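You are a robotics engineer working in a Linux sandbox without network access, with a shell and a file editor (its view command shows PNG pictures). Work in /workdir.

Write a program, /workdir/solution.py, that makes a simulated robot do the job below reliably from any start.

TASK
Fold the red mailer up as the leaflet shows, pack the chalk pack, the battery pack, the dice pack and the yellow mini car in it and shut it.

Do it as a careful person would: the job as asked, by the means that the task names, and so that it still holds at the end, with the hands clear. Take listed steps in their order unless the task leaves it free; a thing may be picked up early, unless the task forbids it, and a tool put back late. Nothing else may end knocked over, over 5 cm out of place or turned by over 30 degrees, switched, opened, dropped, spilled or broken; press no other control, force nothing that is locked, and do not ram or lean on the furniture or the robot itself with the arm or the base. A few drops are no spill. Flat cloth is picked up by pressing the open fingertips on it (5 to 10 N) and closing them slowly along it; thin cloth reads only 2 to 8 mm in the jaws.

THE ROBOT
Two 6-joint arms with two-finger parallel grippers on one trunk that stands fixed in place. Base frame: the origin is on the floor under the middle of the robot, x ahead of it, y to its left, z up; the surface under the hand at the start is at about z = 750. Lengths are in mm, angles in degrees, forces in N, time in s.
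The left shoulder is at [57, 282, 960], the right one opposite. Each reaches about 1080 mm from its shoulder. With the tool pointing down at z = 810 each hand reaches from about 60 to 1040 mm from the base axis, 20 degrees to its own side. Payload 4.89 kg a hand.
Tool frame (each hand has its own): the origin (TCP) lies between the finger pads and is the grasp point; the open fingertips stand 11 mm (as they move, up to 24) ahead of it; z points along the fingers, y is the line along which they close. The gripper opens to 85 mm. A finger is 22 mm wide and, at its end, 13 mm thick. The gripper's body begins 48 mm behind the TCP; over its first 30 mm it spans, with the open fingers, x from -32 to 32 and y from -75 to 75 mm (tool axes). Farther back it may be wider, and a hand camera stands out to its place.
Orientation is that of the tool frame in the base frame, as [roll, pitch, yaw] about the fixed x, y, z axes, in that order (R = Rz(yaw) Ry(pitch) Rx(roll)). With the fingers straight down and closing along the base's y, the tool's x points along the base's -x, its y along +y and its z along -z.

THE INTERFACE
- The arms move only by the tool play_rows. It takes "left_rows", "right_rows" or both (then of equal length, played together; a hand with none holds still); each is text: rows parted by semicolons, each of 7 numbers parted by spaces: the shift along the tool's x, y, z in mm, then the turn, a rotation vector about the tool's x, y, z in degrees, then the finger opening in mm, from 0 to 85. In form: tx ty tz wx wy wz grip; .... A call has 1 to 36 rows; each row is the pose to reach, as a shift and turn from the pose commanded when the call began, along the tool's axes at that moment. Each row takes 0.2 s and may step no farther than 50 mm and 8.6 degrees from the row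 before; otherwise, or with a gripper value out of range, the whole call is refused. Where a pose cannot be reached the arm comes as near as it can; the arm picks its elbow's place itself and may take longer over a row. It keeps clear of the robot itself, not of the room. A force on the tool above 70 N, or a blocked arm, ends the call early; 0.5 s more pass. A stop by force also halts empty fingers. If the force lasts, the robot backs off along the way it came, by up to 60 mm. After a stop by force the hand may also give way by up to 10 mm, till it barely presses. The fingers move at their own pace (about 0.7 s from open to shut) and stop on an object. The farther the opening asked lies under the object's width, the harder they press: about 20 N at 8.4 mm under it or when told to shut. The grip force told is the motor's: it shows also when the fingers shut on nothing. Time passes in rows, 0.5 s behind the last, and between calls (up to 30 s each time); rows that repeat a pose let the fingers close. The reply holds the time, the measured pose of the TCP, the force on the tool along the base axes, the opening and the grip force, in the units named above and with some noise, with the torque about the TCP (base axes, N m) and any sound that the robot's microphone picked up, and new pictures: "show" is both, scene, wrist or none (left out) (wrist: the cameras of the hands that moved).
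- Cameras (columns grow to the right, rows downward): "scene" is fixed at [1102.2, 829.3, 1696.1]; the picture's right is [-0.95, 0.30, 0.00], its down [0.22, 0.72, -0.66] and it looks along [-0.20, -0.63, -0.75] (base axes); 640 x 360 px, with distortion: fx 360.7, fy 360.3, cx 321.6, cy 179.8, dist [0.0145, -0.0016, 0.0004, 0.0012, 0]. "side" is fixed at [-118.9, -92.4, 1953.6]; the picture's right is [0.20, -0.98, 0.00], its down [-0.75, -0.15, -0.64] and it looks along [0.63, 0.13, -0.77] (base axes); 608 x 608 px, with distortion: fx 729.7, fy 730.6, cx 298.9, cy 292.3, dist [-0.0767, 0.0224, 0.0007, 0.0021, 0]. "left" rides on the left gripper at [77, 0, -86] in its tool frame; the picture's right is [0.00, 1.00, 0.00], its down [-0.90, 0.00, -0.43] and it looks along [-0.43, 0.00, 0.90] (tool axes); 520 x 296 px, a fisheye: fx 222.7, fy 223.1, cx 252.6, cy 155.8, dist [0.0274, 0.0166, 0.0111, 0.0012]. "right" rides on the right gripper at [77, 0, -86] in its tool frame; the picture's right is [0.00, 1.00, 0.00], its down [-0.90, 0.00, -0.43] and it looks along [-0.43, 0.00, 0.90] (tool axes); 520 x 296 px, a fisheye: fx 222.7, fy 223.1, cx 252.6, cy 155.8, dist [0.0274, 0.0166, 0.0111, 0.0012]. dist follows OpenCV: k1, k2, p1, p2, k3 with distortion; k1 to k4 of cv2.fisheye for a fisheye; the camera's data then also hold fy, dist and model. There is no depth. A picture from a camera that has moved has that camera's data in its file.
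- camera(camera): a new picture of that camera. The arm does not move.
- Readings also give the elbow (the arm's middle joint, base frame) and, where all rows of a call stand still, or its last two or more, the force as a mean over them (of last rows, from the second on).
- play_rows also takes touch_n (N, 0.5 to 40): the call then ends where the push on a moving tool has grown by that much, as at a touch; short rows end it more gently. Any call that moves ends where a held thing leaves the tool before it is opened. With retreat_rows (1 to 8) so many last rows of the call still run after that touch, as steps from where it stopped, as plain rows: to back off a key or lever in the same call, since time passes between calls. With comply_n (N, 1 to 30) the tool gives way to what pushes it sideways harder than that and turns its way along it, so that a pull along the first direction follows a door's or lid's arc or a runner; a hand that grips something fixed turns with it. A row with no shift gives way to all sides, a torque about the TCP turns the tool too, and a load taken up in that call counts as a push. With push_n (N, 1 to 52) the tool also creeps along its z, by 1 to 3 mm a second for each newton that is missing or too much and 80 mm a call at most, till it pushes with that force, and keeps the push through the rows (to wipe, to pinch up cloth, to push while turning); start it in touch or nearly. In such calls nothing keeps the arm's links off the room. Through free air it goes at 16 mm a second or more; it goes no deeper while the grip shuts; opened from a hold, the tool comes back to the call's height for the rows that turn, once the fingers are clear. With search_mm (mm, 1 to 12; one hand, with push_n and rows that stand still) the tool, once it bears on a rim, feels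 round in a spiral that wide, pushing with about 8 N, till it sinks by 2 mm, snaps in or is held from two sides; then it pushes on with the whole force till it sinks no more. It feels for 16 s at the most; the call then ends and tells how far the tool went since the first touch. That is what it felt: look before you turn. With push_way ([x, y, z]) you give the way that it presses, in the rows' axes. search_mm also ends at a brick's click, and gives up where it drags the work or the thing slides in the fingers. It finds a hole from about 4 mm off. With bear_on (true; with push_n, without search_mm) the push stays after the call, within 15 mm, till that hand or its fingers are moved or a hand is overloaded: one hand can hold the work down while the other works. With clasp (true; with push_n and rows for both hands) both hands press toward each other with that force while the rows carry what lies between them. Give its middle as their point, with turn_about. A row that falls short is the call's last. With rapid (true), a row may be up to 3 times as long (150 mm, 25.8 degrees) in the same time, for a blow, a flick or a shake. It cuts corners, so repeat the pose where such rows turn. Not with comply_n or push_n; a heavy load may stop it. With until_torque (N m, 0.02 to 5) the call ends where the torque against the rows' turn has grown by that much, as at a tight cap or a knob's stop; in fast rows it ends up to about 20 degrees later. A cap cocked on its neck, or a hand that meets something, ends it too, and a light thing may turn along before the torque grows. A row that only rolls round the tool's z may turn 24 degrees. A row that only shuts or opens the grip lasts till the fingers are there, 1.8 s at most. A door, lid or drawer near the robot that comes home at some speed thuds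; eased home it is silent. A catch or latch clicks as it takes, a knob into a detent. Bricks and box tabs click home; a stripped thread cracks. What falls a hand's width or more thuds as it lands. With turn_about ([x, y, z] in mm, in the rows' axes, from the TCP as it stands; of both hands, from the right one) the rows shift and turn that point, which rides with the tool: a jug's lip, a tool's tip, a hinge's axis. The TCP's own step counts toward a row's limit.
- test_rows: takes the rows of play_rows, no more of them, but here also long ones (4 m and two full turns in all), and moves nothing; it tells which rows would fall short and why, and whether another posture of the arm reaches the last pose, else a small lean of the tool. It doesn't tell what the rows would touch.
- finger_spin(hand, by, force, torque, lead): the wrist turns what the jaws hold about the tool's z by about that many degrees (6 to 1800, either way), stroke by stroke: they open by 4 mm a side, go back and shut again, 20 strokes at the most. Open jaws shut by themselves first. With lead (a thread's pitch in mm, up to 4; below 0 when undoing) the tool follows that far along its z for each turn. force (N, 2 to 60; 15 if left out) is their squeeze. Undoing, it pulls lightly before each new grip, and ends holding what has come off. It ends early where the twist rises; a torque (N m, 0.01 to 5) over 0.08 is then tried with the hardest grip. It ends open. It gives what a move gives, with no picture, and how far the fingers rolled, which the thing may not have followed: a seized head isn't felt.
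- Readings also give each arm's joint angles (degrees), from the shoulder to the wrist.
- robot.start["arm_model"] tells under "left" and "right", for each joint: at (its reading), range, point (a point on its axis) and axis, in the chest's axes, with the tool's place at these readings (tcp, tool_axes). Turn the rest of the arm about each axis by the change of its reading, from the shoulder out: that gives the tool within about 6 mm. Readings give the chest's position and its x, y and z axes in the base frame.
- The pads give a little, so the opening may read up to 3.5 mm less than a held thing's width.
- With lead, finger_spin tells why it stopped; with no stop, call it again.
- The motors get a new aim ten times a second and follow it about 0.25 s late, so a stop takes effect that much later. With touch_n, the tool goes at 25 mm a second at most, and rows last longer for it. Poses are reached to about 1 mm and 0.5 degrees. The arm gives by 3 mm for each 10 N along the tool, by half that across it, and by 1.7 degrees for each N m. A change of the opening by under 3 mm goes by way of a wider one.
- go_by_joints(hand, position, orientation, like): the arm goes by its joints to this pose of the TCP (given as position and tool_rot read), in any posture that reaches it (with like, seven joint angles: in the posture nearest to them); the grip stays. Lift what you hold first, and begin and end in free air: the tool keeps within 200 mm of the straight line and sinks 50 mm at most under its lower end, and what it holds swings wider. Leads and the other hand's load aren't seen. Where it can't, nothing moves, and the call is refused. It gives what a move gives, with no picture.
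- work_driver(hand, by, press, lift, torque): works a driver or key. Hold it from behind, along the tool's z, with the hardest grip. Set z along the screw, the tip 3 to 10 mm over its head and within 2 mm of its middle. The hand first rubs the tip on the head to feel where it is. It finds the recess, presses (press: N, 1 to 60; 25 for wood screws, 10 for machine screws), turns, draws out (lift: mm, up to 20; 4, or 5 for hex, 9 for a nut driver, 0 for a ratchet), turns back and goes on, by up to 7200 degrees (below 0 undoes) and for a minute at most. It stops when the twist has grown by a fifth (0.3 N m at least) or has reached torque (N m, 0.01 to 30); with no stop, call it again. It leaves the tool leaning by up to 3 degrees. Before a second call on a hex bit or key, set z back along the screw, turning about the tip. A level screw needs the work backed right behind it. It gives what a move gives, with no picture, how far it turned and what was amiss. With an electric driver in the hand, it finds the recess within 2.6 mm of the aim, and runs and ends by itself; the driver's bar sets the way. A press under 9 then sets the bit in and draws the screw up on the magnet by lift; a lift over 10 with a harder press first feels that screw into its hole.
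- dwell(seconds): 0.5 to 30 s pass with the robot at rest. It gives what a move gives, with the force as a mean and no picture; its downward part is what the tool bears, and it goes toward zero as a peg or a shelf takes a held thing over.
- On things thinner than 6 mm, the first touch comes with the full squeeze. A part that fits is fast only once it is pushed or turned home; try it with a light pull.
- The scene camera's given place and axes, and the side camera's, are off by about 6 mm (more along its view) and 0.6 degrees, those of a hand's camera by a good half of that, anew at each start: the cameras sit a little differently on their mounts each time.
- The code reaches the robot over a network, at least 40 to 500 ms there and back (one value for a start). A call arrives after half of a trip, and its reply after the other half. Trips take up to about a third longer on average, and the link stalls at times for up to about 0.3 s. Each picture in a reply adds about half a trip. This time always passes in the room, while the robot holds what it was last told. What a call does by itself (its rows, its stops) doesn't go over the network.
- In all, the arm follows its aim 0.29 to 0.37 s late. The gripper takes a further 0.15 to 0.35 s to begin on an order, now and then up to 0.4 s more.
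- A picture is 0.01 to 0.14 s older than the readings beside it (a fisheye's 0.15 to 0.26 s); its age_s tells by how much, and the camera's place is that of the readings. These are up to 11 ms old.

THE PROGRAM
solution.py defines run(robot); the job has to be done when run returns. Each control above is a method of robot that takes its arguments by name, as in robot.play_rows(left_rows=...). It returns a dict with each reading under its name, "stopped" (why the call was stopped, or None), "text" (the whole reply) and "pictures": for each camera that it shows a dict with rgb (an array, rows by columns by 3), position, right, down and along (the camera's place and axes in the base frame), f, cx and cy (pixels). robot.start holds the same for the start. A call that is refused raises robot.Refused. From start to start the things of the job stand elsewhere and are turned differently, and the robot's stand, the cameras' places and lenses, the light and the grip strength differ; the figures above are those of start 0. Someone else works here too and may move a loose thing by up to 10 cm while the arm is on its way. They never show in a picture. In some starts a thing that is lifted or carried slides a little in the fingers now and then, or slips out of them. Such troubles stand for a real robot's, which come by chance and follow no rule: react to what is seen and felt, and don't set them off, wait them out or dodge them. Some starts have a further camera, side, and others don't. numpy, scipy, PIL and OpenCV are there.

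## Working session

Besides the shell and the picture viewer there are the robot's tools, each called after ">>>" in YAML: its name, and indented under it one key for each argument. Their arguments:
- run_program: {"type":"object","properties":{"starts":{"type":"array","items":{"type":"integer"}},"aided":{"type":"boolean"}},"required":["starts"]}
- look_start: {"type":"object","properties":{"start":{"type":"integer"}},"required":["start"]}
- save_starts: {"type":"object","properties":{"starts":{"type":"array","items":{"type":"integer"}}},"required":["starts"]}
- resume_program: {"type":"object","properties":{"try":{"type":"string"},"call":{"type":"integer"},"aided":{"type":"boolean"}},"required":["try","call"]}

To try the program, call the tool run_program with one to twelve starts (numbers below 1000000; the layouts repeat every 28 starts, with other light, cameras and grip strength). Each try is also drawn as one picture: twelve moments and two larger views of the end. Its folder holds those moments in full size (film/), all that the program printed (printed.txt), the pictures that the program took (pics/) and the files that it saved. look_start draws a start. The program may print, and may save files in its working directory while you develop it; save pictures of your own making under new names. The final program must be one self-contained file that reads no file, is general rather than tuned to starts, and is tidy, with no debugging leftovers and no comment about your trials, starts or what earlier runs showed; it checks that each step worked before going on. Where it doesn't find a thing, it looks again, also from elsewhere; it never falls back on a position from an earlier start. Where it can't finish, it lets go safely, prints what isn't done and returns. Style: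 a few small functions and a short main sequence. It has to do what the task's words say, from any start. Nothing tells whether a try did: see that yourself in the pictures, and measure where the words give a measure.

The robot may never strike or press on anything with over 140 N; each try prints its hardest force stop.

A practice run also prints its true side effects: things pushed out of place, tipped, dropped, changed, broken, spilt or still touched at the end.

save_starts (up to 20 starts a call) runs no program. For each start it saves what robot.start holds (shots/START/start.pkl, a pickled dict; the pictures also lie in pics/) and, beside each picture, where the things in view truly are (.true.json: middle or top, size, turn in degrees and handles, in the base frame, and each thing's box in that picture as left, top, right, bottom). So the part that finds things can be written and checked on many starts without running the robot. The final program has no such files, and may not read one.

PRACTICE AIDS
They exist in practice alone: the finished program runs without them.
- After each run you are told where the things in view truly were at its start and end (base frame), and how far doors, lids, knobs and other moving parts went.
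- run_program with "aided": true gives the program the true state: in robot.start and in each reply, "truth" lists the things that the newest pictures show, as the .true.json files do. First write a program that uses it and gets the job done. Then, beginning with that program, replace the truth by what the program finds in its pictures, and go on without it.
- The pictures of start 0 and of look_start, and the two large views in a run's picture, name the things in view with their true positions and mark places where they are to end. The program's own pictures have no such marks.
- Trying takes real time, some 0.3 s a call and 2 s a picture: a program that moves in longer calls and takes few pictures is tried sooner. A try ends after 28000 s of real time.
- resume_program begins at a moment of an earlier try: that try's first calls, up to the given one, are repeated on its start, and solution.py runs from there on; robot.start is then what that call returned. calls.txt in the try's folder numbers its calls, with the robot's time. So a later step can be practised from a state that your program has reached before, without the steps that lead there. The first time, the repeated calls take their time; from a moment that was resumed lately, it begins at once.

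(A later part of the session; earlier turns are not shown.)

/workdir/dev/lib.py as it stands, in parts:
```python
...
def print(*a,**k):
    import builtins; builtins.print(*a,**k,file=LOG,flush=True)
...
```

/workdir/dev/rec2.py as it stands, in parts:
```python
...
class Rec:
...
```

```bash
cd /workdir/src; cat 70_steps.py
```

```text
# ---------------------------------------------------------------- folding
# A crease springs back by a good third, so each is bent well past square and held there for a while.

def pin(x, y, bearing, lean, camera=None):
    """The poses over and on a spot of the base where the shut fingers hold it down."""
    toward = heading(bearing)
    spot = tips(vec(x, y, CARD + 5 + 7 * sin(lean)), leaning(toward, lean, toward if camera is None else camera))
    return [spot.shifted(Z * 130), spot]


def nip(hand, edge, out, radius, camera):
    """Raise a flat edge a little: press a finger pad against it and lift by friction."""
    def beside(gap, height, lean=2.5):
        return outer_tip(edge + gap * out + height * Z, out, lean, camera)

    def lifted(angle, squeeze):
        return touch.shifted(Z * (2 + radius * sin(angle)) - out * (squeeze + radius * (1 - cos(angle))))

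    hand.travel(beside(8, 75))
    for gap, lean in ((7, 2.5), (5, 1.3), (6, 2.5), (4, 1)):
        hand.look()
        hand.arrive(beside(8, 14, lean))
        hand.move(beside(gap, 4.5, lean))
        hand.press(4)
        hand.move(*(hand.here.shifted(-out * gone) for gone in range(2, 24, 2)), touch_n=7)
        touch, squeeze = hand.here, 6.0
        for _ in range(3):
            hand.move(touch.shifted(-out * squeeze), step=1.6, hold=1)
            if hand.felt(out) > 13:
                break
            squeeze += np.clip((15.5 - hand.felt(out)) / 2.2, 1, 4)
        hand.move(*(lifted(angle, squeeze) for angle in np.linspace(200 / radius, 36, 7)))
        caught = hand.felt(out) > 2
        hand.move(lifted(28, .8 * squeeze), lifted(20, .5 * squeeze), lifted(14, -15), lifted(14, -25), beside(15, 55))
        if caught:
            return
    raise Trouble("the edge slips off the finger")


def scoop(hand, edge, out, radius, camera, top, slant=0):
    """Get a finger under a raised edge and swing it up."""
    def at(angle, clear=0):
        height = radius * np.radians(angle)
        under = np.interp(height, (0, 5, 15, 30, 50), (3, 5, 8, 11, 13)) - clear
        point = edge - out * radius + Z * 3 + (out * cos(angle) + Z * sin(angle)) * (radius - under)
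        return outer_tip(point, out, np.interp(height, (0, 15), (15, 30)), camera, slant)

    hand.look()
    hand.arrive(at(0, 12).shifted(Z * 45), at(0, 12).shifted(Z * 8))
    hand.move(at(0, 10), at(0), *(at(angle) for angle in np.linspace(250 / radius, top, 2 + top // 7)), hold=5)
    hand.move(*(at(angle) for angle in np.arange(top, .3 * top, -8)), at(.3 * top, 25), at(.3 * top, 35))
    hand.arrive(at(0, 25).shifted(Z * (radius * sin(top / 2) + 25)))


def sweeper(x, out, camera):
    """Poses of the shut fingers behind the front or back wall, by angle and distance from its crease."""
    def at(angle, radius=46, lean=None, aside=0):
        lean = np.clip(42 - .6 * (angle - 80), 0, 42) if lean is None else lean
        point = (x + aside) * X + out * (HALF_DEPTH + radius * cos(angle)) + Z * radius * sin(angle)
        return tips(point + 11 * (out * cos(lean) - Z * sin(lean)), leaning(out, lean, camera))
    return at


def raise_front(hand, mailer, x, camera, slant):
    edge = vec(x, -HALF_DEPTH - WALL, 0)
    if mailer.angles["front wall"] < 9:
        nip(hand, edge, -Y, WALL, camera)
    else:
        hand.travel(outer_tip(edge - 12 * Y + 75 * Z, -Y, 15, camera, slant))
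    scoop(hand, edge, -Y, WALL, camera, 95, slant)


def fold_back(hand, mailer, s, camera):
    """Lift the lid by a wing, go under it and sweep the back wall over."""
    at, wing = sweeper(67 * s, Y, camera), 50 * s
    if mailer.angles["back wall"] < 12:
        nip(hand, vec(117 * s, 211, 0), Y, 97, camera)
        scoop(hand, vec(117 * s, 212.5, 0), Y, 156, camera, 60)
    hand.travel(at(25, 205, 15, wing))
    hand.look({"back wall": 18, "lid": 10})
    hand.require(mailer.angles["back wall"] > 8, "the lid is still flat")
    hand.arrive(at(8, 185, 15, wing))
    under_wing = ((8, 150, 15), (20, 143, 25), (35, 138, 30), (50, 136, 35), (65, 134, 40), (80, 132, 42))
    hand.move(*(at(*spot, wing) for spot in under_wing), at(82, 120, 42), at(85, 80, 42), at(88, 48, 38), step=20)
    hand.move(*(at(angle) for angle in (*range(100, 160, 10), 158, 164, 170)))
    hand.wait(20)
    hand.move(*(at(angle) for angle in range(160, 70, -10)), at(72), at(65, 100, 45), at(50, 150, 30))


def fold_front(hand, mailer, s):
    at = sweeper(45 * s, -Y, s * X)
    hand.travel(at(40, 130))
    hand.look()
    hand.arrive(at(26, 90))
    hand.move(at(22, 50), *(at(angle) for angle in (*range(40, 164, 12), 164)))
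    hand.wait(20)
    hand.move(*(at(angle) for angle in (145, 135, 120, 105, 90, 72)), at(60, 115))


def fold_ears(hand, mailer, s):
    """Sweep the two ears of one side in with the shut fingers."""
    R = turn(X, 10) @ leaning(s * X, 40, -Y)
    for end, name in ((-1, "front"), (1, "back")):
        def spot(x, y, z):
            return tips(vec(s * x, end * y, z), R)

        def at(angle):
            return spot(100 + 34 * cos(angle) + 13 * sin(angle), HALF_DEPTH - 34 * sin(angle) + 13 * cos(angle), 15)

        if mailer.angles[f"{SIDE[s]} {name} ear"] > 70:
            continue
        hand.travel(spot(175, 112, 75))
        hand.look()
        hand.arrive(spot(150, 112, 35))
        hand.move(spot(137, 108, 15), spot(137, 75, 15), *(at(angle) for angle in range(45, 151, 15)), step=25)
        hand.wait(5)
        hand.move(*(at(angle) for angle in range(135, 59, -15)), spot(165, 25, 50), spot(180, 25, 90))


def roll_side(hand, mailer, s):
    """Stand the outer wall up, roll the inner wall over the ears and press its tabs home."""
    def at(x, z, lean=0, grip=0):
        return tips(vec(s * x, 0, z), leaning(s * X, lean, -Y), grip)

    def under_strip(angle, radius, lean):
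        return at(116 + radius * cos(angle), radius * sin(angle) - 10, lean, 35)

    outer, top, inner = (f"{SIDE[s]} {part}" for part in ("outer wall", "wall top", "inner wall"))
    if mailer.angles[outer] < 32:
        nip(hand, 225.5 * s * X, s * X, 57, -Y)
        scoop(hand, 225.5 * s * X, s * X, 122, -Y, 108)
        hand.look({outer: 46, inner: 9})
        hand.require(mailer.angles[outer] > 32, "the side strip is still flat")
    if mailer.angles[top] + mailer.angles[inner] < 50:
        angle = np.clip(mailer.angles[outer], 42, 60) - 10
        hand.travel(under_strip(angle + 5, 150, 20))
        hand.look()
        hand.move(under_strip(angle, 125, 28), under_strip(angle + 8, 108, 34), at(165, 75, 40, 35), at(125, 80, 45, 35), step=20)
        hand.move(at(100, 68, 42, 35), at(92, 55, 38, 35), step=8)
    else:
        behind_curl = at(95 + WALL * cos(mailer.angles[outer]), min(55, 8 + WALL * sin(mailer.angles[outer])), 42, 50)
        hand.travel(behind_curl.backed(60))
        hand.look()
        hand.move(behind_curl, at(92, 55, 38, 35), step=8)
    hand.move(at(90, 40, 20, 35), at(88, 22, 5, 36), at(88, 6, 0, 36), step=8)
    hand.move(*(at(105.5 - grip / 2, 6 + .15 * (36 - grip), 0, grip) for grip in range(33, 8, -3)), at(100, 10), hold=6)
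    hand.press(14)
    hand.wait(4)
    hand.move(at(100, 8, 0, 22), hold=3)
    hand.arrive(at(100, 78, 0, 22))
    hand.grip(0, hold=3)
    hand.move(at(99, 66))
    hand.press(25, rows=9)
    hand.ease_off()
    hand.arrive(at(115, 115))


LID_STOP = 24.0


def lid_stop(s):
    """The poses of a hand that holds the base down while the lid lies against its body."""
    spot = tips(vec(-18 * s, -14, CARD + 8), leaning(Y, LID_STOP, -Y))
    ahead = tips(vec(-18 * s, -25, 130), leaning(Y, 0, -Y))
    return [ahead, tips(vec(-18 * s, -25, 40), leaning(Y, 10, -Y)), spot]


def fold_wing(hand, mailer, s):
    """Push a wing round from behind, then squeeze it against the lid."""
    hinge, up, inside = mailer.lid_axes(LID_STOP + 1.5)
    R = axes(-s * X * sin(44) - up * cos(44), s * X)

    def at(out, ahead, grip=38, height=55):
        return tips(hinge + s * X * (WING_ROOT + out) + inside * (ahead - grip / 2) + up * height, R, grip)

    hand.travel(at(95, -25, height=80))
    hand.look()
    hand.arrive(at(60, -28))
    hand.move(at(34, -26), at(34, -12), at(35, 0), at(33, 12), at(25, 24), at(13, 28), at(0, 28), at(-27, 28), step=8)
    hand.move(at(-27, 11, 13), hold=4)
    hand.wait(14)
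    hand.move(at(-27, 28), at(40, 28), step=8)
    hand.arrive(at(85, 28, height=85))


def fold_tuck(hand, mailer, x, camera):
    """Pinch the tuck flap and crease it, though not so far that it loses the spring that keeps the lid shut."""
    def at(angle, lean, distance=20, grip=0):
        hinge, up, inside = mailer.lid_axes(lean)
        along = up * cos(angle) + inside * sin(angle)
        return tips(hinge + up * LID + along * distance + x * X, axes(-along, camera), grip)

    hand.travel(at(mailer.angles["tuck flap"], mailer.lid_lean, 85, 40))
    hand.look({name: mailer.angles[name] for name in ("lid", "tuck flap")})
    angle, lean = mailer.angles["tuck flap"], mailer.lid_lean
    hand.arrive(at(angle, lean, 66, 40))
    hand.move(at(angle, lean, 20, 40))
    hand.grip(0, hold=3)
    hand.move(*(at(angle + (110 - angle) * t, lean + (45 - lean) * min(1, 1.5 * t)) for t in np.linspace(0, 1, 16)))
    hand.wait(1)
    hand.move(*(at(110 - 45 * t, 45 - 12 * t) for t in np.linspace(0, 1, 8)))
    hand.grip(30, hold=3)
    hand.arrive(at(65, 33, 95, 30))


# ---------------------------------------------------------------- packing and shutting

BITE = 4.0


def grasp(rig, name, spot, span):
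    """The better of the two grasps across a spot, with the fingertips on the table's level."""
    def merit(pose):
        arm = posture(name, [pose.shifted(Z * 40), pose.shifted(Z * 120)])
        card = gap_to_card(rig.mailer.tree(), arm.balls, rig.mailer.place[None], TOOL)
        return min(rig.room.margin(arm)[0], card[0], 15) + np.trace(pose.R.T @ rig.hands[name].aim.R)

    return max((tips(spot.p, axes(-Z, s * spot.R[:, 0]), min(span + 20, 85)) for s in BOTH), key=merit)


def hover(rig, name, good, onward):
    """Come down over a good till it is seen to lie right below.  Gives where it and the others lie."""
    hand, spots = rig.hands[name], search(rig, name, good)
    for _ in range(5):
        above = grasp(rig, name, spots[good], good.size[1]).shifted(Z * 100)
        make_room(rig, name, [above.shifted(-Z * 100), *between([above, *onward], 80, 40)])
        hand.travel(above, WORLD)
        aimed, spots = spots[good], search(rig, name, good)
        if norm(spots[good].p - aimed.p) < 12 and norm(hand.aim.p - above.p) < 8:
            hand.arrive(grasp(rig, name, spots[good], good.size[1]).shifted(Z * 45), frame=WORLD)
            close_up = spot_good(*shoot(rig, [name]), rig.room, good)
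            if close_up and norm(close_up.p - spots[good].p) < 9:
                return spots
            hand.arrive(above, frame=WORLD)
            spots = search(rig, name, good)
    raise Trouble(f"the {good.name} does not stay put")


def shift_for_room(room, spots, good):
    """By how much a good has to be moved on the board for the fingers to fit in between it and the others."""
    shifts = np.array([(x, y, 0) for x in range(-60, 61, 10) for y in range(-60, 61, 10)], float)
    body, fingers = (spots[good].apply(rim_of(rectangle(size), 8)[0]) + shifts[:, None]
                     for size in (good.size, (24, good.size[1] + 46)))
    gaps = np.min([np.full(len(shifts), 8.0)] + [block(spot, other.size).distance(np.hstack([body, fingers]) + Z).min(-1)
                                                 for other, spot in spots.items() if other != good], 0)
    if gaps[norm(shifts).argmin()] > 0:
        return None
    overhang = block(on_table(*room.board), BOARD).distance(body).max(-1).clip(min=0)
    return shifts[np.argmax(gaps - overhang - norm(shifts) / 15)]


def take(rig, name, spot, span):
    """Feel for what a good lies on and take it across this span.  Gives the grasp."""
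    hand, low = rig.hands[name], grasp(rig, name, spot, span)
    hand.arrive(low.shifted(Z * 45), frame=WORLD)
    hand.move(low.shifted(-Z * 3), touch_n=3, step=4, frame=WORLD)
    floor = hand.measured().p[2] - low.p[2]
    hand.require(floor < BOARD[2] + 5, "something is in the way of the fingers")
    held = tips(spot.p + Z * (floor + BITE), low.R, span)
    hand.move(held.opened(low.grip), held.opened(0), hold=5, frame=WORLD)
    hand.require(hand.opening > 12, "the fingers have missed")
    return held.opened(0)


def put_back(rig, name, held):
    """Set a good down where it was taken or, if the hand cannot get there, on whatever is below."""
    hand, above = rig.hands[name], held.shifted(Z * 60)
    with contextlib.suppress(Trouble):
        make_room(rig, name, between([hand.aim, hand.aim.shifted(Z * 100), above], 80, 40))
        hand.move(hand.aim.shifted(Z * 60), frame=WORLD)
        hand.travel(above, WORLD)
    hand.move(hand.aim.shifted(Z * (held.p[2] - BOARD[2] - 5 - hand.aim.p[2])), touch_n=3, step=4, frame=WORLD)
    hand.grip(hand.opening + 14, hold=3)


def put_in(hand, mailer, good):
    """Set a good down in the mailer, then shove it to the left to make room for the next."""
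    width = good.size[1]

    def at(x, height, grip=0, span=width):
        return tips(vec(x, 3, CARD + BITE + height), axes(-Z, -Y), span).opened(grip)

    hand.travel(at(good.set_down, 105))
    hand.look()
    hand.require(hand.opening > 12, f"the {good.name} has slipped out")
    hand.arrive(at(good.set_down, 80))
    hand.move(at(good.set_down, -2), touch_n=3, step=5)
    hand.require(hand.here.p[2] < at(0, 30).p[2], f"the {good.name} does not go in")
    hand.grip(max(width, hand.opening) + 6, hold=3)
    hand.move(hand.here.shifted(Z * 34), step=10)
    if good.shove_to is not None:
        start, end = good.set_down + width / 2 + 20, good.shove_to + width / 2 + 13
        hand.grip(0, hold=3)
        hand.move(at(start, 34, span=0), at(start, 1, span=0), at(end, 1, span=0), at(end + 6, 1, span=0), step=8)
    hand.arrive(hand.here.shifted(Z * 110))


def wall_pin(s):
    """The poses of a hand that holds the mailer down by the top of a side wall, clear of the lid."""
    R, across = leaning(s * X, 48, -Y), s * X * cos(48) - Z * sin(48)
    return [tips(vec(s * x, -5, z) + across * 18, R, 36) for x, z in ((125, 130), (100.5, 85), (100.5, 65))]


def shut_lid(hand, mailer, x, camera):
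    """Straddle lid and tuck flap: one fingertip brings the lid down, the other steers the flap behind the wall."""
    span, reach = 46.0, 36.0

    def at(gape, back, lean=0, grip=85):
        hinge, up, inside = mailer.bent({"back wall": 91}).lid_axes(gape - 90)
        across = -Y * cos(lean) - Z * sin(lean)
        corner = hinge + up * (LID + CARD / 2) + x * X - inside * CARD / 2
        point = corner - up * back
        point = point + across * min(0, (corner - point) @ across)
        return tips(point + across * grip / 2, leaning(-Y, lean, camera), grip)

    def steering(gape, tuck):
        back = np.sqrt(span ** 2 - (reach * sin(tuck)) ** 2) - reach * cos(tuck)
        return at(gape, back, atan(reach * sin(tuck), back + reach * cos(tuck)) - gape, span), back

    gape = 90 + mailer.lid_lean
    if gape > 55:
        hand.travel(at(gape + 10, 10).shifted(Z * 70))
        hand.look({"lid": mailer.angles["lid"]})
        gape = 90 + mailer.lid_lean
        hand.arrive(at(gape + 10, 10))
        lowering = (at(g, np.interp(g, (35, 90), (16, 10))) for g in np.linspace(gape, 35, 16))
        hand.require(not hand.move(*lowering, touch_n=22), "something is in the way of the lid")
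        hand.move(*(at(35, 16, grip=grip) for grip in np.linspace(85, span, 11)[1:]), hold=2)
    else:
        hand.travel(at(35, 16, grip=span).shifted(Z * 70))
        hand.look()
        hand.move(at(35, 16, grip=span), step=6)
    hand.snap()
    hand.move(*(steering(35, tuck)[0] for tuck in range(62, 115, 4)))
    hand.snap()
    hand.move(*(steering(g, 114)[0] for g in range(33, 24, -2)), steering(23, 112)[0], steering(22, 108)[0])
    hand.snap()
    back = steering(22, 108)[1]
    hand.move(*(at(21, back, lean, span + 24 - lean) for lean in (20, 16, 12, 8, 4, 0)))
    hand.snap()
    hand.move(*(at(g, back, grip=70) for g in range(18, -1, -3)))
    hand.press(10)
    hand.require(hand.here.apply(Z * finger_length(70))[2] < WALL + 4, "the lid does not go down")
    hand.snap()
    hand.wait(10)
    hand.move(hand.here.shifted(Z * 15), step=3)
    hand.arrive(hand.here.shifted(Z * 90))
```

```bash
cd /workdir/src; cat 80_job.py dev.py fake.py mk.sh; cat ../dev/rec2.py ../dev/load.py ../dev/t_plan.py ../dev/t_best.py ../dev/ed.py
```

```text
# ---------------------------------------------------------------- the steps

class Step:
    """A step of the job: the ways to do it, the angles that it should leave and the least that will do.

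    The spare is by how much the angles may fall short of that after several tries.
    """

    def __init__(self, title, ways, result=(), least=(), spare=0):
        self.title, self.ways, self.result, self.least, self.spare = title, ways, dict(result), dict(least), spare
        self.errands = []

    def done(self, rig, tries):
        return all(rig.mailer.angles[name] >= angle - self.spare * (tries > 2) for name, angle in self.least.items())

    def attempt(self, rig, way):
        """Pin the mailer down with one hand and do the work with the other."""
        worker, holder = rig.hands[way.hand], rig.hands[OTHER[way.hand]]
        make_room(rig, holder.name, [rig.mailer.frame @ pose for pose in way.pin])
        holder.travel(way.pin[0])
        holder.look()
        try:
            holder.require(not holder.move(*way.pin[1:], touch_n=15), "something is in the way of the holding hand")
            holder.arrive(way.pin[-1])
            holder.bear_down(40)
            way.work(worker, rig.mailer)
        except Trouble:
            worker.back_out()
            raise
        finally:
            holder.ease_off()
            holder.arrive(*way.pin[-2::-1])


class Rolling(Step):
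    """A step that is done once both tabs of a side wall have clicked home, which also fixes its angles."""

    def done(self, rig, tries):
        locked = (rig.heard.count("click") >= 2 or tries > 3) and super().done(rig, tries)
        if locked:
            rig.mailer.angles.update(self.result)
        return locked


class Packing(Step):
    """A step that puts one good in the mailer."""

    def __init__(self, good, names, over_board):
        work = doing(put_in, good=good)
        super().__init__(f"pack the {good.name}", [Way(name, work, None) for name in names])
        self.good, self.seeker, self.errands = good, names[0], over_board

    def done(self, rig, tries):
        spot = search(rig, self.seeker, self.good)[self.good]
        self.errands = [grasp(rig, self.seeker, spot, self.good.size[1]).shifted(Z * height) for height in (0, 50, 100)]
        x, y, _ = rig.mailer.frame.inverse().apply(spot.p)
        return abs(x) < WING_ROOT and abs(y) < HALF_DEPTH - 8

    def attempt(self, rig, way):
        """Take the good to the mailer or, if it lies too close to another, take it by its ends and move it aside."""
        hand, good, held = rig.hands[way.hand], self.good, None
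        onward = [rig.mailer.frame @ pose for pose in rehearse(way.work, rig.mailer)[0]]
        try:
            spots = hover(rig, way.hand, good, onward)
            shift = shift_for_room(rig.room, spots, good)
            if shift is None:
                held = take(rig, way.hand, spots[good], good.size[1])
                hand.arrive(held.shifted(Z * 95), frame=WORLD)
                way.work(hand, rig.mailer)
            else:
                held = take(rig, way.hand, spots[good] @ Pose(0 * Z, turn(Z, 90)), good.size[0])
                put_back(rig, way.hand, held.shifted(shift))
                hand.back_out()
        except Trouble:
            if held and hand.aim.grip == 0 and hand.opening > 12:
                put_back(rig, way.hand, held)
            hand.back_out()
            raise


def doing(work, **settings):
    return lambda hand, mailer: work(hand, mailer, **settings)


def ways(*groups):
    """Every way to combine a hand, a piece of work and a pin for the other hand out of each group."""
    return [Way(name, work, held) for works, pins in groups for work in works for held in pins for name in HANDS]


def side_pins(s):
    bearing = 90 + 90 * s
    return [pin(-55 * s, -10, bearing, 10), pin(-55 * s, -10, bearing, 3), pin(-55 * s, 0, bearing + 40 * s, 14, -s * X)]


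def wall_steps():
    def ears(end, angle):
        return {f"{side} {end} ear": angle for side in SIDE.values()}

    front = [([doing(raise_front, x=40 * s, camera=c * X, slant=slant * s) for slant in (0, -25) for c in BOTH],
              [pin(-40 * s, 10, 90 + s * aside, lean) for aside, lean in ((40, 30), (90, 25), (130, 30), (60, 12))])
             for s in BOTH]
    front += [([doing(raise_front, x=-23 * s, camera=s * X, slant=0)], [pin(-78 * s, 8, 90 + s * aside, 42) for aside in (60, 90, 115)])
              for s in BOTH]
    back = [([doing(fold_back, s=s, camera=c * s * X) for c in BOTH],
             [pin(x * s, -30, -90, 42) for x in (30, -20)]) for s in BOTH]
    over = [([doing(fold_front, s=s)], [pin(-50 * s, 20, 90 + aside * s, lean, -Y) for aside, lean in ((102, 20), (110, 12))])
            for s in BOTH]
    return [Step("raise the front wall", ways(*front), {"front wall": 47}, {"front wall": 28}),
            Step("fold the back wall", ways(*back), {"back wall": 88, "lid": -18, **ears("back", -41)}, {"back wall": 85}, 8),
            Step("fold the front wall", ways(*over), {"front wall": 90, **ears("front", -33)}, {"front wall": 86}, 8)]


def side_steps():
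    ears, sides, wings = [], [], []
    for s, side in SIDE.items():
        pair, wing = (f"{side} front ear", f"{side} back ear"), f"{side} lid wing"
        ears.append(Step(f"fold the {side} ears", ways(([doing(fold_ears, s=s)], side_pins(s))),
                         dict.fromkeys((*pair, "front wall", "back wall"), 88), dict.fromkeys(pair, 65)))
        sides.append(Rolling(f"roll the {side} side wall", ways(([doing(roll_side, s=s)], side_pins(s))),
                             {f"{side} outer wall": 90, f"{side} wall top": 92, f"{side} inner wall": 88},
                             {f"{side} outer wall": 75}))
        wings.append(Step(f"fold the {side} lid wing", ways(([doing(fold_wing, s=s)], [lid_stop(s)])),
                          {wing: 94, "lid": -18}, {wing: 89}, 6))
    return ears + sides[::-1] + wings


def tuck_step():
    groups = [([doing(fold_tuck, x=45 * s, camera=s * X)], [pin(-x * s, -15, 90 + 90 * s, lean, -Y) for x, lean in ((36, 11), (43, 4))])
              for s in BOTH]
    return Step("crease the tuck flap", ways(*groups), {"tuck flap": 58, "lid": -28}, {"tuck flap": 42})


def packing_steps(room):
    """A step for each good, to be done by a hand that reaches the whole board."""
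    def over_board(s):
        return [on_table(*room.board) @ tips(vec(0, y, 10), axes(-Z, s * X), 55) for y in (-120, 0, 120)]

    def reach(name):
        return max(posture(name, over_board(s)).slack.min() for s in BOTH)

    names = sorted(HANDS, key=reach, reverse=True)
    return [Packing(good, names[:1 + (reach(names[1]) > PLENTY)], over_board(1) + over_board(-1)) for good in GOODS]


def shut_step():
    groups = [([doing(shut_lid, x=x * s, camera=-s * X) for x in (40, 0)], [wall_pin(s)]) for s in BOTH]
    return Step("shut the lid", ways(*groups), {"back wall": 91, "lid": 91, "tuck flap": 88}, {"lid": 79, "tuck flap": 74})


# ---------------------------------------------------------------- moving the mailer

def front_wall_grips(mailer):
    """Poses before and on the front wall, from which the fingers can pinch it."""
    angle = mailer.angles["front wall"] if mailer.angles["front wall"] < 76 else 91
    along = -Y * cos(angle) + Z * sin(angle)
    grips = [tips(vec(x * s, -HALF_DEPTH, CARD / 2) + along * 30, axes(-along * cos(slant) - s * X * sin(slant), c * s * X))
             for s in BOTH for x, slant, c in ((35, 0, 1), (35, 0, -1), (45, 30, -1))]
    return [[grip.backed(85).opened(30), grip] for grip in grips]


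def flat_grips():
    """Poses over and on the flat base, from which the open fingertips can drag it."""
    grips = [tips(vec(0, 10, CARD + 4), axes(-Z, heading(bearing)), 85) for bearing in (0, 90, 180, 270)]
    return [[grip.shifted(Z * 100), grip] for grip in grips]


def slide(rig, name, poses, track, flat):
    """Take the mailer along a track of places with one grip."""
    hand, (before, grip) = rig.hands[name], poses
    hand.require(norm(track[0, :2] - rig.mailer.place[:2]) < 25, "the mailer has gone astray")
    make_room(rig, name, [on_table(*place) @ pose for pose in poses for place in track])
    hand.travel(before)
    hand.look()
    places = smoothed(np.vstack([rig.mailer.place, track[1:]]))
    try:
        if flat:
            hand.arrive(grip)
            hand.press(9)
            hand.move(*(on_table(*place) @ hand.here for place in places), frame=WORLD, push_n=9)
            rig.mailer.place = places[-1]
        else:
            hand.require(not hand.move(grip.opened(30), touch_n=10), "the fingers do not get round the front wall")
            hand.grip(0, hold=3)
            hand.require(1 < hand.opening < 8, "the fingers missed the front wall")
            hand.move(*(on_table(*place) @ grip.shifted(Z * 1.5) for place in places), frame=WORLD)
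            rig.mailer.place = places[-1]
            hand.move(grip, grip.opened(before.grip), hold=2)
        hand.arrive(before)
    except Trouble:
        hand.back_out()
        raise


def move_mailer(rig, steps, shunned, enough):
    """Slide the mailer to where the coming steps fit: by its front wall or, while that is flat, by pressing on it."""
    flat = rig.mailer.angles["front wall"] < 28
    grips = list(itertools.product(HANDS, flat_grips() if flat else front_wall_grips(rig.mailer)))
    turns = [0] if flat else np.arange(-180, 180, 10)
    for i, ((name, poses), track) in enumerate(slide_route(rig, steps, grips, turns, shunned, enough)):
        if i:
            survey(rig)
        slide(rig, name, poses, track, flat)


# ---------------------------------------------------------------- the job

def carry_out(rig, steps):
    """Work at the first of the steps, in one way after another, till it is seen to be done."""
    step, tried, places, enough, rig.heard = steps[0], [], [], 8, ""
    for round_ in range(12):
        if step.done(rig, len(tried)):
            return
        fitting = sorted(ways_that_fit(rig, step, enough), key=tried.count)
        try:
            if fitting and round_ % 4 < 3:
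                tried.append(fitting[0])
                places.append(rig.mailer.place)
                step.attempt(rig, fitting[0])
            else:
                move_mailer(rig, steps, places, enough)
        except NoRoom:
            enough = max(0, enough - 4)
        except (Trouble, rig.robot.Refused) as trouble:
            print(f"{step.title}: {trouble}")
        survey(rig, step.result if tried else ())
    if not step.done(rig, len(tried)):
        raise Trouble("it has failed too often")


def run(robot):
    rig, steps = Rig(robot), [*wall_steps(), *side_steps(), tuck_step()]
    try:
        get_bearings(rig)
        steps += [*packing_steps(rig.room), shut_step()]
        while steps:
            carry_out(rig, steps)
            steps.pop(0)
        print("The mailer is folded, packed and shut.")
    except (Trouble, robot.Refused) as trouble:
        print(f"Giving up, as {trouble}.  Not done: {'; '.join(step.title for step in steps)}.")
        for hand in rig.hands.values():
            with contextlib.suppress(Trouble, robot.Refused):
                hand.back_out()

# ================================================================ development overlay
import builtins, pickle, traceback
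np.set_printoptions(precision=1, suppress=True, linewidth=200)
LOG, TR = open('log.txt', 'w'), open('trace.txt', 'w')
def log(*a, **k): builtins.print(*a, **k, file=LOG, flush=True)
TRUTH = {}
_call = Rig.call
NCALL = [0]
def _traced(self, control, **a):
    r = _call(self, control, **a); NCALL[0] += 1
    for t in r.get('truth') or []: TRUTH[t['name']] = t
    if 'left_wrist_force' in r:
        import sys
        f = sys._getframe(1); names = []
        while f:
            if f.f_code.co_name not in ('play', 'move', 'arrive', 'travel', 'grip', 'press', 'wait', 'ease_off'): names.append('%s:%d' % (f.f_code.co_name, f.f_lineno)); break
            f = f.f_back
        F = self.mailer.frame; s = '%d %.0f %s' % (NCALL[0], r['time_s'], names[0])
        for h in self.hands.values():
            m = F.inverse() @ h.measured(); tip = m.p + m.R[:, 2] * finger_length(min(85, h.opening))
            s += ' %s%s %s F%s g%.1f' % ('*' if h.name + '_rows' in a else '', h.name[0].upper(), tip, F.R.T @ h.reading('wrist_force'), h.opening)
        notes = [l[:160] for l in r['text'].split('\n') if not l.startswith(('time_s', 'left_', 'right_', 'chest', 'stops so', 'hardest')) and 'joints allow' not in l and 'changed by as much' not in l and l.strip()]
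        TR.write(re.sub(r' +', ' ', s) + ' ' + ' | '.join(notes) + '\n'); TR.flush()
    return r
Rig.call = _traced
def short(angles): return ' '.join('%s=%.0f' % (''.join(w[0] for w in k.split()), v) for k, v in angles.items() if abs(v) > 1.5)
def true_mailer():
    t = TRUTH['red mailer']
    return Mailer([*t['centre'][:2], t['yaw']], {n: TRUTH['red mailer ' + n]['now'] for n in list(PANELS)[1:] if 'red mailer ' + n in TRUTH})

REC = []
def snap(self):
    for c in ('scene', 'side') + HANDS:
        try: self.rig.call('camera', camera=c)
        except Exception: pass
    if 'red mailer' in TRUTH: m = true_mailer(); log('  snap', NCALL[0], m.place, short({k: v for k, v in m.angles.items() if 'lid' in k or 'tuck' in k or k == 'front wall'}))
Hand.snap = snap; Rehearsal.snap = Rehearsal.nothing
_shoot = shoot
def shoot(rig, cameras=CAMERAS):
    v = _shoot(rig, cameras)
    REC.append(dict(call=NCALL[0], cameras=list(cameras), aims={n: (h.measured().p, h.measured().R, h.opening) for n, h in rig.hands.items()}, truth=dict(TRUTH), place=rig.mailer.place.copy(), angles=dict(rig.mailer.angles), mounts={k: m.copy() for k, m in rig.mounts.items()}, room=rig.room and (rig.room.table, rig.room.leaflet, rig.room.board), pics=[{k: x for k, x in w.lens.items() if k != 'rgb'} for w in v]))
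    pickle.dump(REC, open('looks.pkl', 'wb'))
    return v
_measure = measure
def measure(rig, views, expected):
    import sys, time
    t0 = time.process_time(); share = _measure(rig, views, expected); m = rig.mailer
    s = '  %s #%d c%d %s sh%.2f %.0fs %s' % (sys._getframe(2).f_code.co_name if sys._getframe(1).f_code.co_name == 'look' else 'survey', len(REC) - 1, NCALL[0], m.place.round(), share, time.process_time() - t0, short({k: m.angles[k] for k in expected}))
    if 'red mailer' in TRUTH:
        t = true_mailer(); e = m.place - t.place; e[2] = wrap(e[2])
        s += ' ERR %s' % e + (' tilt %s' % TRUTH['red mailer']['tilt'] if TRUTH['red mailer']['tilt'] else '') + ' TRUE ' + short({k: v + 1e-3 * 0 for k, v in t.angles.items() if k in expected or abs(v - m.angles[k]) > 7})
    log(re.sub(r' +', ' ', s)); return share
_search = search
def search(rig, name, good):
    spots = _search(rig, name, good); p = spots[good]; t = TRUTH.get(good.name)
    log('  search #%d' % (len(REC) - 1), good.name, p.p[:2].round(), 'in box', rig.mailer.frame.inverse().apply(p.p)[:2].round(), t and ('ERR %s %.0f' % (p.p[:2] - t['centre'][:2], wrap(2 * (atan(p.R[1, 0], p.R[0, 0]) - t['yaw'])) / 2))); return spots
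_shift = shift_for_room
def shift_for_room(*a):
    s = _shift(*a)
    if s is not None: log('  SHIFT', s)
    return s
def _logged(cls):
    f = cls.attempt
    def attempt(self, rig, way):
        log(self.title.upper(), 'way', self.ways.index(way), way.hand, 'c%d t%.0f' % (NCALL[0], rig.readings['time_s']))
        try: f(self, rig, way)
        except Trouble as e: log('  TROUBLE', e, 'c%d' % NCALL[0]); raise
        finally:
            if rig.heard.strip(): log('  ', rig.heard.strip())
    cls.attempt = attempt
_logged(Step); _logged(Packing)
_move = move_mailer
def move_mailer(rig, steps, *a):
    log('MOVE c%d t%.0f' % (NCALL[0], rig.readings['time_s']))
    try: _move(rig, steps, *a)
    except Trouble as e: log('  TROUBLE', e); raise
    log('  to', rig.mailer.place)
_run = run
def run(robot):
    try: _run(robot)
    except Exception: log(traceback.format_exc()); print('CRASH')
    import resource; log('END cpu %.0f mem %.0f' % (resource.getrusage(0).ru_utime, resource.getrusage(0).ru_maxrss / 1e3))
# kinematic stand-in for the robot: checks the program's logic offline
import pickle,json,glob,numpy as np
from scipy.spatial.transform import Rotation as Rot
def truth(s):
    T={}
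    for f in glob.glob(f'/workdir/shots/{s}/pics/*true.json'):
        for t in json.load(open(f))['things']: T[t['name']]=t
    return T
class Fake:
    class Refused(Exception): pass
    def __init__(s,n):
        s.start=pickle.load(open(f'/workdir/shots/{n}/start.pkl','rb')); s.start['truth']=list(truth(n).values()); s.s={k:v for k,v in s.start.items() if k not in('truth',)}; s.s['text']=''; s.s['stopped']=None
    def play_rows(s,**a):
        for h in('left','right'):
            if h+'_rows' in a:
                rows=np.array([[float(v) for v in r.split()] for r in a[h+'_rows'].split(';')]); assert len(rows)<=36
                Rs=Rot.from_rotvec(np.vstack([[0,0,0],rows[:,3:6]]),degrees=True); assert np.degrees((Rs[:-1].inv()*Rs[1:]).magnitude()).max()<8.6
                assert np.linalg.norm(np.diff(np.vstack([[0,0,0],rows[:,:3]]),axis=0),axis=1).max()<50
                R=Rot.from_euler('xyz',s.s[h+'_tool_rot'],True); touch=a.get('touch_n',99)<10; r=rows[3 if touch and len(rows)>3 else -1]
                s.s[h+'_position']=np.array(s.s[h+'_position'])+R.apply(r[:3]); s.s[h+'_tool_rot']=(R*Rot.from_rotvec(r[3:6],degrees=True)).as_euler('xyz',True); s.s[h+'_opening']=r[6]
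                s.s['time_s']+=.2*len(rows)+.8
        return dict(s.s,stopped='touch' if touch else None)
    def dwell(s,seconds): s.s['time_s']+=seconds; return dict(s.s)
    def camera(s,camera): return dict(s.s)
#!/bin/bash
cd /workdir/src; cat [1-9]*.py "$@" > ../solution.py; python3 -m py_compile ../solution.py && echo ok $(wc -l < ../solution.py)
from load import *
import os
class Rec:
    def __init__(s,run):
        s.dir=f'/workdir/runs/{run}'; s.looks=pickle.load(open(s.dir+'/looks.pkl','rb')); s.start=int(run.split('start')[1])
        View.sights.clear(); s.rig=Rig(Fake(s.start if os.path.exists(f'/workdir/shots/{s.start}') else s.start%28))
        s.files={}
        for f in glob.glob(s.dir+'/pics/*.json'):
            if 'true' in f: continue
            j=json.load(open(f)); c=f[:-5].split('_')[-1]; s.files.setdefault(c,[]).append((int(os.path.basename(f).split('_')[0]),f[:-5]+'.png',j))
        for c in s.files: s.files[c].sort(key=lambda t:t[0])
        s.map={}; pos={c:1 for c in s.files}
        for i,l in enumerate(s.looks):
            for c,p in zip(l['cameras'],l['pics']):
                k=pos[c]
                while k<len(s.files[c]) and not(np.allclose(s.files[c][k][2]['position'],p['position'],atol=.06) and abs(s.files[c][k][2].get('age_s',0)-p.get('age_s',0))<.006): k+=1
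                if k<len(s.files[c]): s.map[i,c]=s.files[c][k][1]; pos[c]=k+1
        for i,l in enumerate(s.looks):
            if l['cameras']==list(CAMERAS) and (i,'left') in s.map:
                n=int(os.path.basename(s.map[i,'left']).split('_')[0]); s.map[i,'scene']=[f for k,f,_ in s.files['scene'] if k<=n][-1]
    def views(s,i,cams=None,mounts=None):
        l=s.looks[i]; rig=s.rig
        for n,(p,R,g) in l['aims'].items(): rig.readings.update({n+'_position':p,n+'_tool_rot':Rotation.from_matrix(R).as_euler('xyz',True),n+'_opening':g})
        for k,m in (mounts or l['mounts']).items(): rig.mounts[k][:]=m
        rig.room=l['room'] and Room(*l['room']); rig.mailer=Mailer(l['place'],l['angles'])
        return [View(rig,c,dict(p,rgb=cv2.imread(s.map[i,c])[...,::-1])) for c,p in zip(l['cameras'],l['pics']) if not cams or c in cams]
    def true(s,i):
        T=s.looks[i]['truth']; t=T['red mailer']
        return Mailer([*t['centre'][:2],t['yaw']],{n:T['red mailer '+n]['now'] for n in CREASES if 'red mailer '+n in T})
def overlay(v,m,k=1.4,reach=4):
    im=img(v); im[v.card==0]=im[v.card==0]*.6+np.array([0,0,90]); im=cv2.resize(im,None,fx=k,fy=k,interpolation=cv2.INTER_CUBIC)
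    F=faces_toward(v,m)
    for n in PANELS: dots(im,v.project(F[n].apply(RIMS[n][0][::2])),(255,255,255),k)
    p,_,e,_,_=outline_errors(v,m,reach); dots(im,v.project(p[abs(e)<1.5]),(0,255,0),k); dots(im,v.project(p[abs(e)>=1.5]),(255,255,0),k); return im
def draw_room(v,room,k=1.4):
    im=cv2.resize(img(v),None,fx=k,fy=k,interpolation=cv2.INTER_CUBIC); line=np.arange(-900,900,20)[:,None]*X; F=on_table(*room.table)
    dots(im,v.project(F.apply(line)),(255,255,0),k); dots(im,v.project(F.apply(line+DEPTH*Y)),(0,255,255),k)
    a,b=rim_pairs(SHEET,(0,)); dots(im,v.project(leaflet_sheet(room.leaflet).apply(a)),(0,255,0),k)
    a,b=rim_pairs(BOARD,(0,)); dots(im,v.project(on_table(*room.board).apply(a+9*Z)),(255,0,255),k); return im
import glob,sys,pickle,json,time
sys.path.insert(0,'/workdir/src')
exec(''.join(open(f).read() for f in sorted(glob.glob('/workdir/src/[1-9]*.py'))))
from fake import Fake,truth
np.set_printoptions(precision=1, suppress=True, linewidth=200)
def sheet(T,C,f='/workdir/pics/s.png'):
    h=max(t.shape[0] for t in T); w=max(t.shape[1] for t in T)
    T=[np.pad(t,((0,h-t.shape[0]),(0,w-t.shape[1]),(0,0))) for t in T]
    while len(T)%C: T.append(T[0]*0)
    cv2.imwrite(f,np.vstack([np.hstack(T[i:i+C]) for i in range(0,len(T),C)])[...,::-1])
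def img(v): return np.ascontiguousarray(np.clip(255*(v.rgb*.55)**.8,0,255).astype(np.uint8))
def dots(im,uv,c,k=1):
    for u,w in np.reshape(uv,(-1,2)):
        if abs(u)<1e4 and abs(w)<1e4: cv2.circle(im,(int(round((u+.5)*k*8-4)),int(round((w+.5)*k*8-4))),6,c,-1,cv2.LINE_AA,3)
from load import *
import resource
R=pickle.load(open('rooms.pkl','rb'))
def true_room(s):
    t=truth(s); m=t['red mailer']; b=t['goods board']
    ta,le,_=R[s]
    return Room(ta,le,vec(*b['centre'][:2],b['yaw'])),Mailer([*m['centre'][:2],m['yaw']])
Hand.felt=lambda s,d:20.
Hand.snap=Rehearsal.snap=lambda s:None
def _look(s,expected=()): s.rig.mailer.angles.update(expected)
Hand.look=_look
STATE={}
def survey(rig,expected=()):
    for n in HANDS:
        if not watch(rig,n): STATE['out'].append('nowatch'+n[0])
def search(rig,name,good):
    if STATE.get(good.name): return {good:rig.mailer.frame}
    t=truth(STATE['s'])[good.name]; STATE['spot']=on_table(*t['centre'][:2],t['yaw']); return {good:STATE['spot']}
import load; load.search=search; load.shoot=lambda r,c:[0]; load.spot_good=lambda *a:STATE['spot']; load.survey=lambda r: (survey(r),STATE['out'].append('+'))
_req=Hand.require
Hand.require=lambda s,c,t: None if any(w in t for w in('missed','get round','slipped','in the way','in the way of the h','does not go','way of the lid')) else _req(s,c,t)
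def sim(s):
    STATE.clear(); STATE['s']=s; out=STATE['out']=[]; rig=Rig(Fake(s)); rig.room,rig.mailer=true_room(s); survey(rig); t0=time.time()
    out.append('%s edge %.0f'%(rig.mailer.place.round(),on_table(*rig.room.table).inverse().apply(rig.mailer.frame.p)[1]))
    steps=[*wall_steps(),*side_steps(),tuck_step(),*packing_steps(rig.room),shut_step()]
    for i,step in enumerate(steps):
        tried=[]; en=8
        for k in range(8):
            fit=sorted(ways_that_fit(rig,step,en),key=tried.count)
            try:
                if fit and k%4<3:
                    tried.append(fit[0]); mg=rate_ways(rig.room,step,rig.mailer,rig.mailer.place[None]).max()
                    step.attempt(rig,fit[0]); rig.mailer.angles.update(step.result); out.append('%d%s%.0f'%(i,fit[0].hand[0],mg))
                    if isinstance(step,Packing): STATE[step.good.name]=1
                    survey(rig); break
                else:
                    move_mailer(rig,steps[i:],[rig.mailer.place] if fit else [],en); out.append('->%s'%rig.mailer.place.round())
            except Trouble as e:
                out.append('!%d %s'%(i,e))
                if 'no room' in str(e):
                    en-=4
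                    if en<0: k=9; break
            survey(rig)
        else: k=9
        if k==9: out.append('FAIL'); break
    print(s,' '.join(out),'cpu %.0f sim %.0f mem %.0f'%(time.time()-t0,rig.readings['time_s'],resource.getrusage(0).ru_maxrss/1e3),flush=True)
if __name__=='__main__':
    for s in [int(a) for a in sys.argv[1:]]: sim(s)
from t_plan import *
def terms(room,step,m,way,pl):
    pl=pl[None]; path,foot=rehearse(way.work,m); card=cKDTree(np.vstack([m.points(),m.bent(step.result).points()]))
    w=posture(way.hand,path,pl); s='W slack %.0f room %.0f card %.0f foot %.0f'%(w.slack.min(),room.gap(w.balls,RADII).min(),gap_to_card(card,w.balls,pl)[0],room.support(placed(foot,pl)).min())
    if way.pin:
        h=posture(OTHER[way.hand],way.pin,pl); s+=' | H slack %.0f room %.0f card %.0f | gap %.0f'%(h.slack.min(),room.gap(h.balls,RADII).min(),gap_to_card(card,h.balls,pl)[0],gap_between(w.balls,h.balls[:,-1:])[0])
    return s+' | clear %.0f'%lies_clear(room,step,m,pl)[0]
def best(s,i,n=8,turns=np.arange(-180,180,10),span=400):
    room,m=true_room(s); steps=[*wall_steps(),*side_steps(),tuck_step(),*packing_steps(room),shut_step()]
    for st in steps[:i]: m=m.bent(st.result)
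    st=steps[i]; o=np.arange(-span,span+1,20); P=np.stack(np.meshgrid(o,o,turns,indexing='ij'),-1).reshape(-1,3)+m.place
    P=P[room.support(at_height(P[:,:2],TABLE))>40]; c=lies_clear(room,st,m,P); P=P[c>-5]; c=c[c>-5]
    R=rate_ways(room,st,m,P); g=np.minimum(R.max(0),c); seen=[]
    print('start',s,st.title,len(P),'places; >12:',(g>12).sum())
    for k in np.argsort(-g):
        if all(apart(P[k],q)>70 for q in seen):
            seen.append(P[k]); w=R[:,k].argmax(); print(' ',np.r_[P[k][:2],wrap(P[k][2])].round(),'%.0f'%g[k],'way',w,st.ways[w].hand,terms(room,st,m,st.ways[w],P[k]))
            if len(seen)>=n: break
if __name__=='__main__':
    for a in sys.argv[1:]: best(*map(int,a.split(':')))
def sub(f,a,b):
    f='/workdir/src/'+f; s=open(f).read(); assert s.count(a)==1,(f,a,s.count(a)); open(f,'w').write(s.replace(a,b))
```

```bash
cd /workdir/dev; ls ../runs | tail -40; cat t_good.py; cat t_top.py | head -40
```

```text
040_start19
040_start47
041_start19
041_start47
042_start47
043_start19
043_start75
044_start19
044_start47
046_start1
046_start17
046_start19
046_start22
047_start2
048_start2
049_start2
050_start1
050_start2
050_start5
050_start8
051_start28
051_start29
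051_start31
051_start35
051_start36
051_start51
052_start32
052_start41
052_start53
052_start56
052_start59
052_start79
053_start1
053_start19
054_start10
054_start15
054_start41
054_start6
054_start79
054_start9
from rec import *
for run in sys.argv[1:]:
  r=calibrated(run); print(r.rig.room.table,r.rig.room.leaflet,r.rig.room.board)
  for i in [i for i,l in enumerate(r.looks) if 'pack' in l['by']]:
    for v in r.views(i):
        s=''
        for g in GOODS:
            p=spot_good(v,r.rig.room,g); t=r.looks[i]['truth'][g.name]
            s+=' | '+('-'.ljust(22) if p is None else ('%.0f %.0f y%.0f w%.0f d%.0f'%(*(p.middle[:2]-t['centre'][:2]),wrap(2*(p.yaw-t['yaw']))/2,p.width-g.size[1],norm(v.pose.p-p.middle)/10)).ljust(22))
        print(i,v.camera[0],s)
from t_plan import *
def top(room,ms,k=.3,label='',pts=None):
    im=np.full((int(1900*k),int(1700*k),3),255,np.uint8)
    f=lambda p:np.stack([(1150-p[...,1])*k,(1500-p[...,0])*k],-1).astype(np.int32)
    def poly(F,P,c,t=1): cv2.polylines(im,[f(F.apply(at_height(np.array(P,float),0)))],True,c,t)
    poly(on_table(*room.table),[(-900,0),(900,0),(900,600),(-900,600)],(0,0,0))
    poly(on_table(*room.leaflet),[(-210,0),(210,0),(210,260),(-210,260)],(0,150,0))
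    poly(on_table(*room.board),[(-75,-150),(75,-150),(75,150),(-75,150)],(150,100,0),2)
    poly(on_table(0,0,0),[(-190,-580),(190,-580),(190,580),(-190,580)],(120,120,120))
    for n in HANDS: cv2.circle(im,tuple(int(v) for v in f(SHOULDER[n])),int(70*k),(0,0,255),1)
    for m,c in zip(ms,((255,0,0),(255,0,255),(255,150,0))):
        for n,P in folded(m.angles).items(): poly(m.frame@P,PANELS[n].outline,c)
    if pts is not None:
        for p in pts: q=f(p); cv2.line(im,tuple(int(v) for v in q),tuple(int(v) for v in f(p[:2]+25*heading(p[2]+90)[:2])),(0,160,200),1); im[q[1],q[0]]=0
    cv2.putText(im,label,(5,20),0,.6,(0,0,0),2); return im[:int(1600*k)]
if __name__=='__main__':
    T=[]
    for s in map(int,sys.argv[1:]): r,m=true_room(s); T.append(top(r,[m],label=str(s)))
    sheet(T,4)
```

```bash
cd /workdir/dev; cat > t_goods2.py <<'EOF'
# cache views of goods looks from recorded runs
from rec2 import *
out=[]
for run in sorted(os.listdir('/workdir/runs')):
    if run[:3] not in ('046','051','052','054') or not os.path.exists(f'/workdir/runs/{run}/looks.pkl'): continue
    try: r=Rec(run)
    except Exception as e: print(run,e); continue
    first=[i for i,l in enumerate(r.looks) if len(l['cameras'])==1 and l['angles']['tuck flap']>30]
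    n=0
    for i in first:
        l=r.looks[i]; c=l['cameras'][0]
        if (i,c) not in r.map or not l['truth']: continue
        out.append((run,i,c,r.map[i,c],l)); n+=1
    print(run,n)
pickle.dump(out,open('goodviews.pkl','wb'))
EOF
OMP_NUM_THREADS=1 python3 t_goods2.py
```

```text
046_start1 'scene'
046_start17 'scene'
046_start19 'scene'
046_start22 'scene'
051_start28 42
051_start29 0
051_start31 0
051_start35 0
051_start36 0
051_start51 12
052_start32 17
052_start41 0
052_start53 17
052_start56 25
052_start59 24
052_start79 46
054_start10 20
054_start15 29
054_start41 30
054_start6 24
054_start79 54
054_start9 33
```

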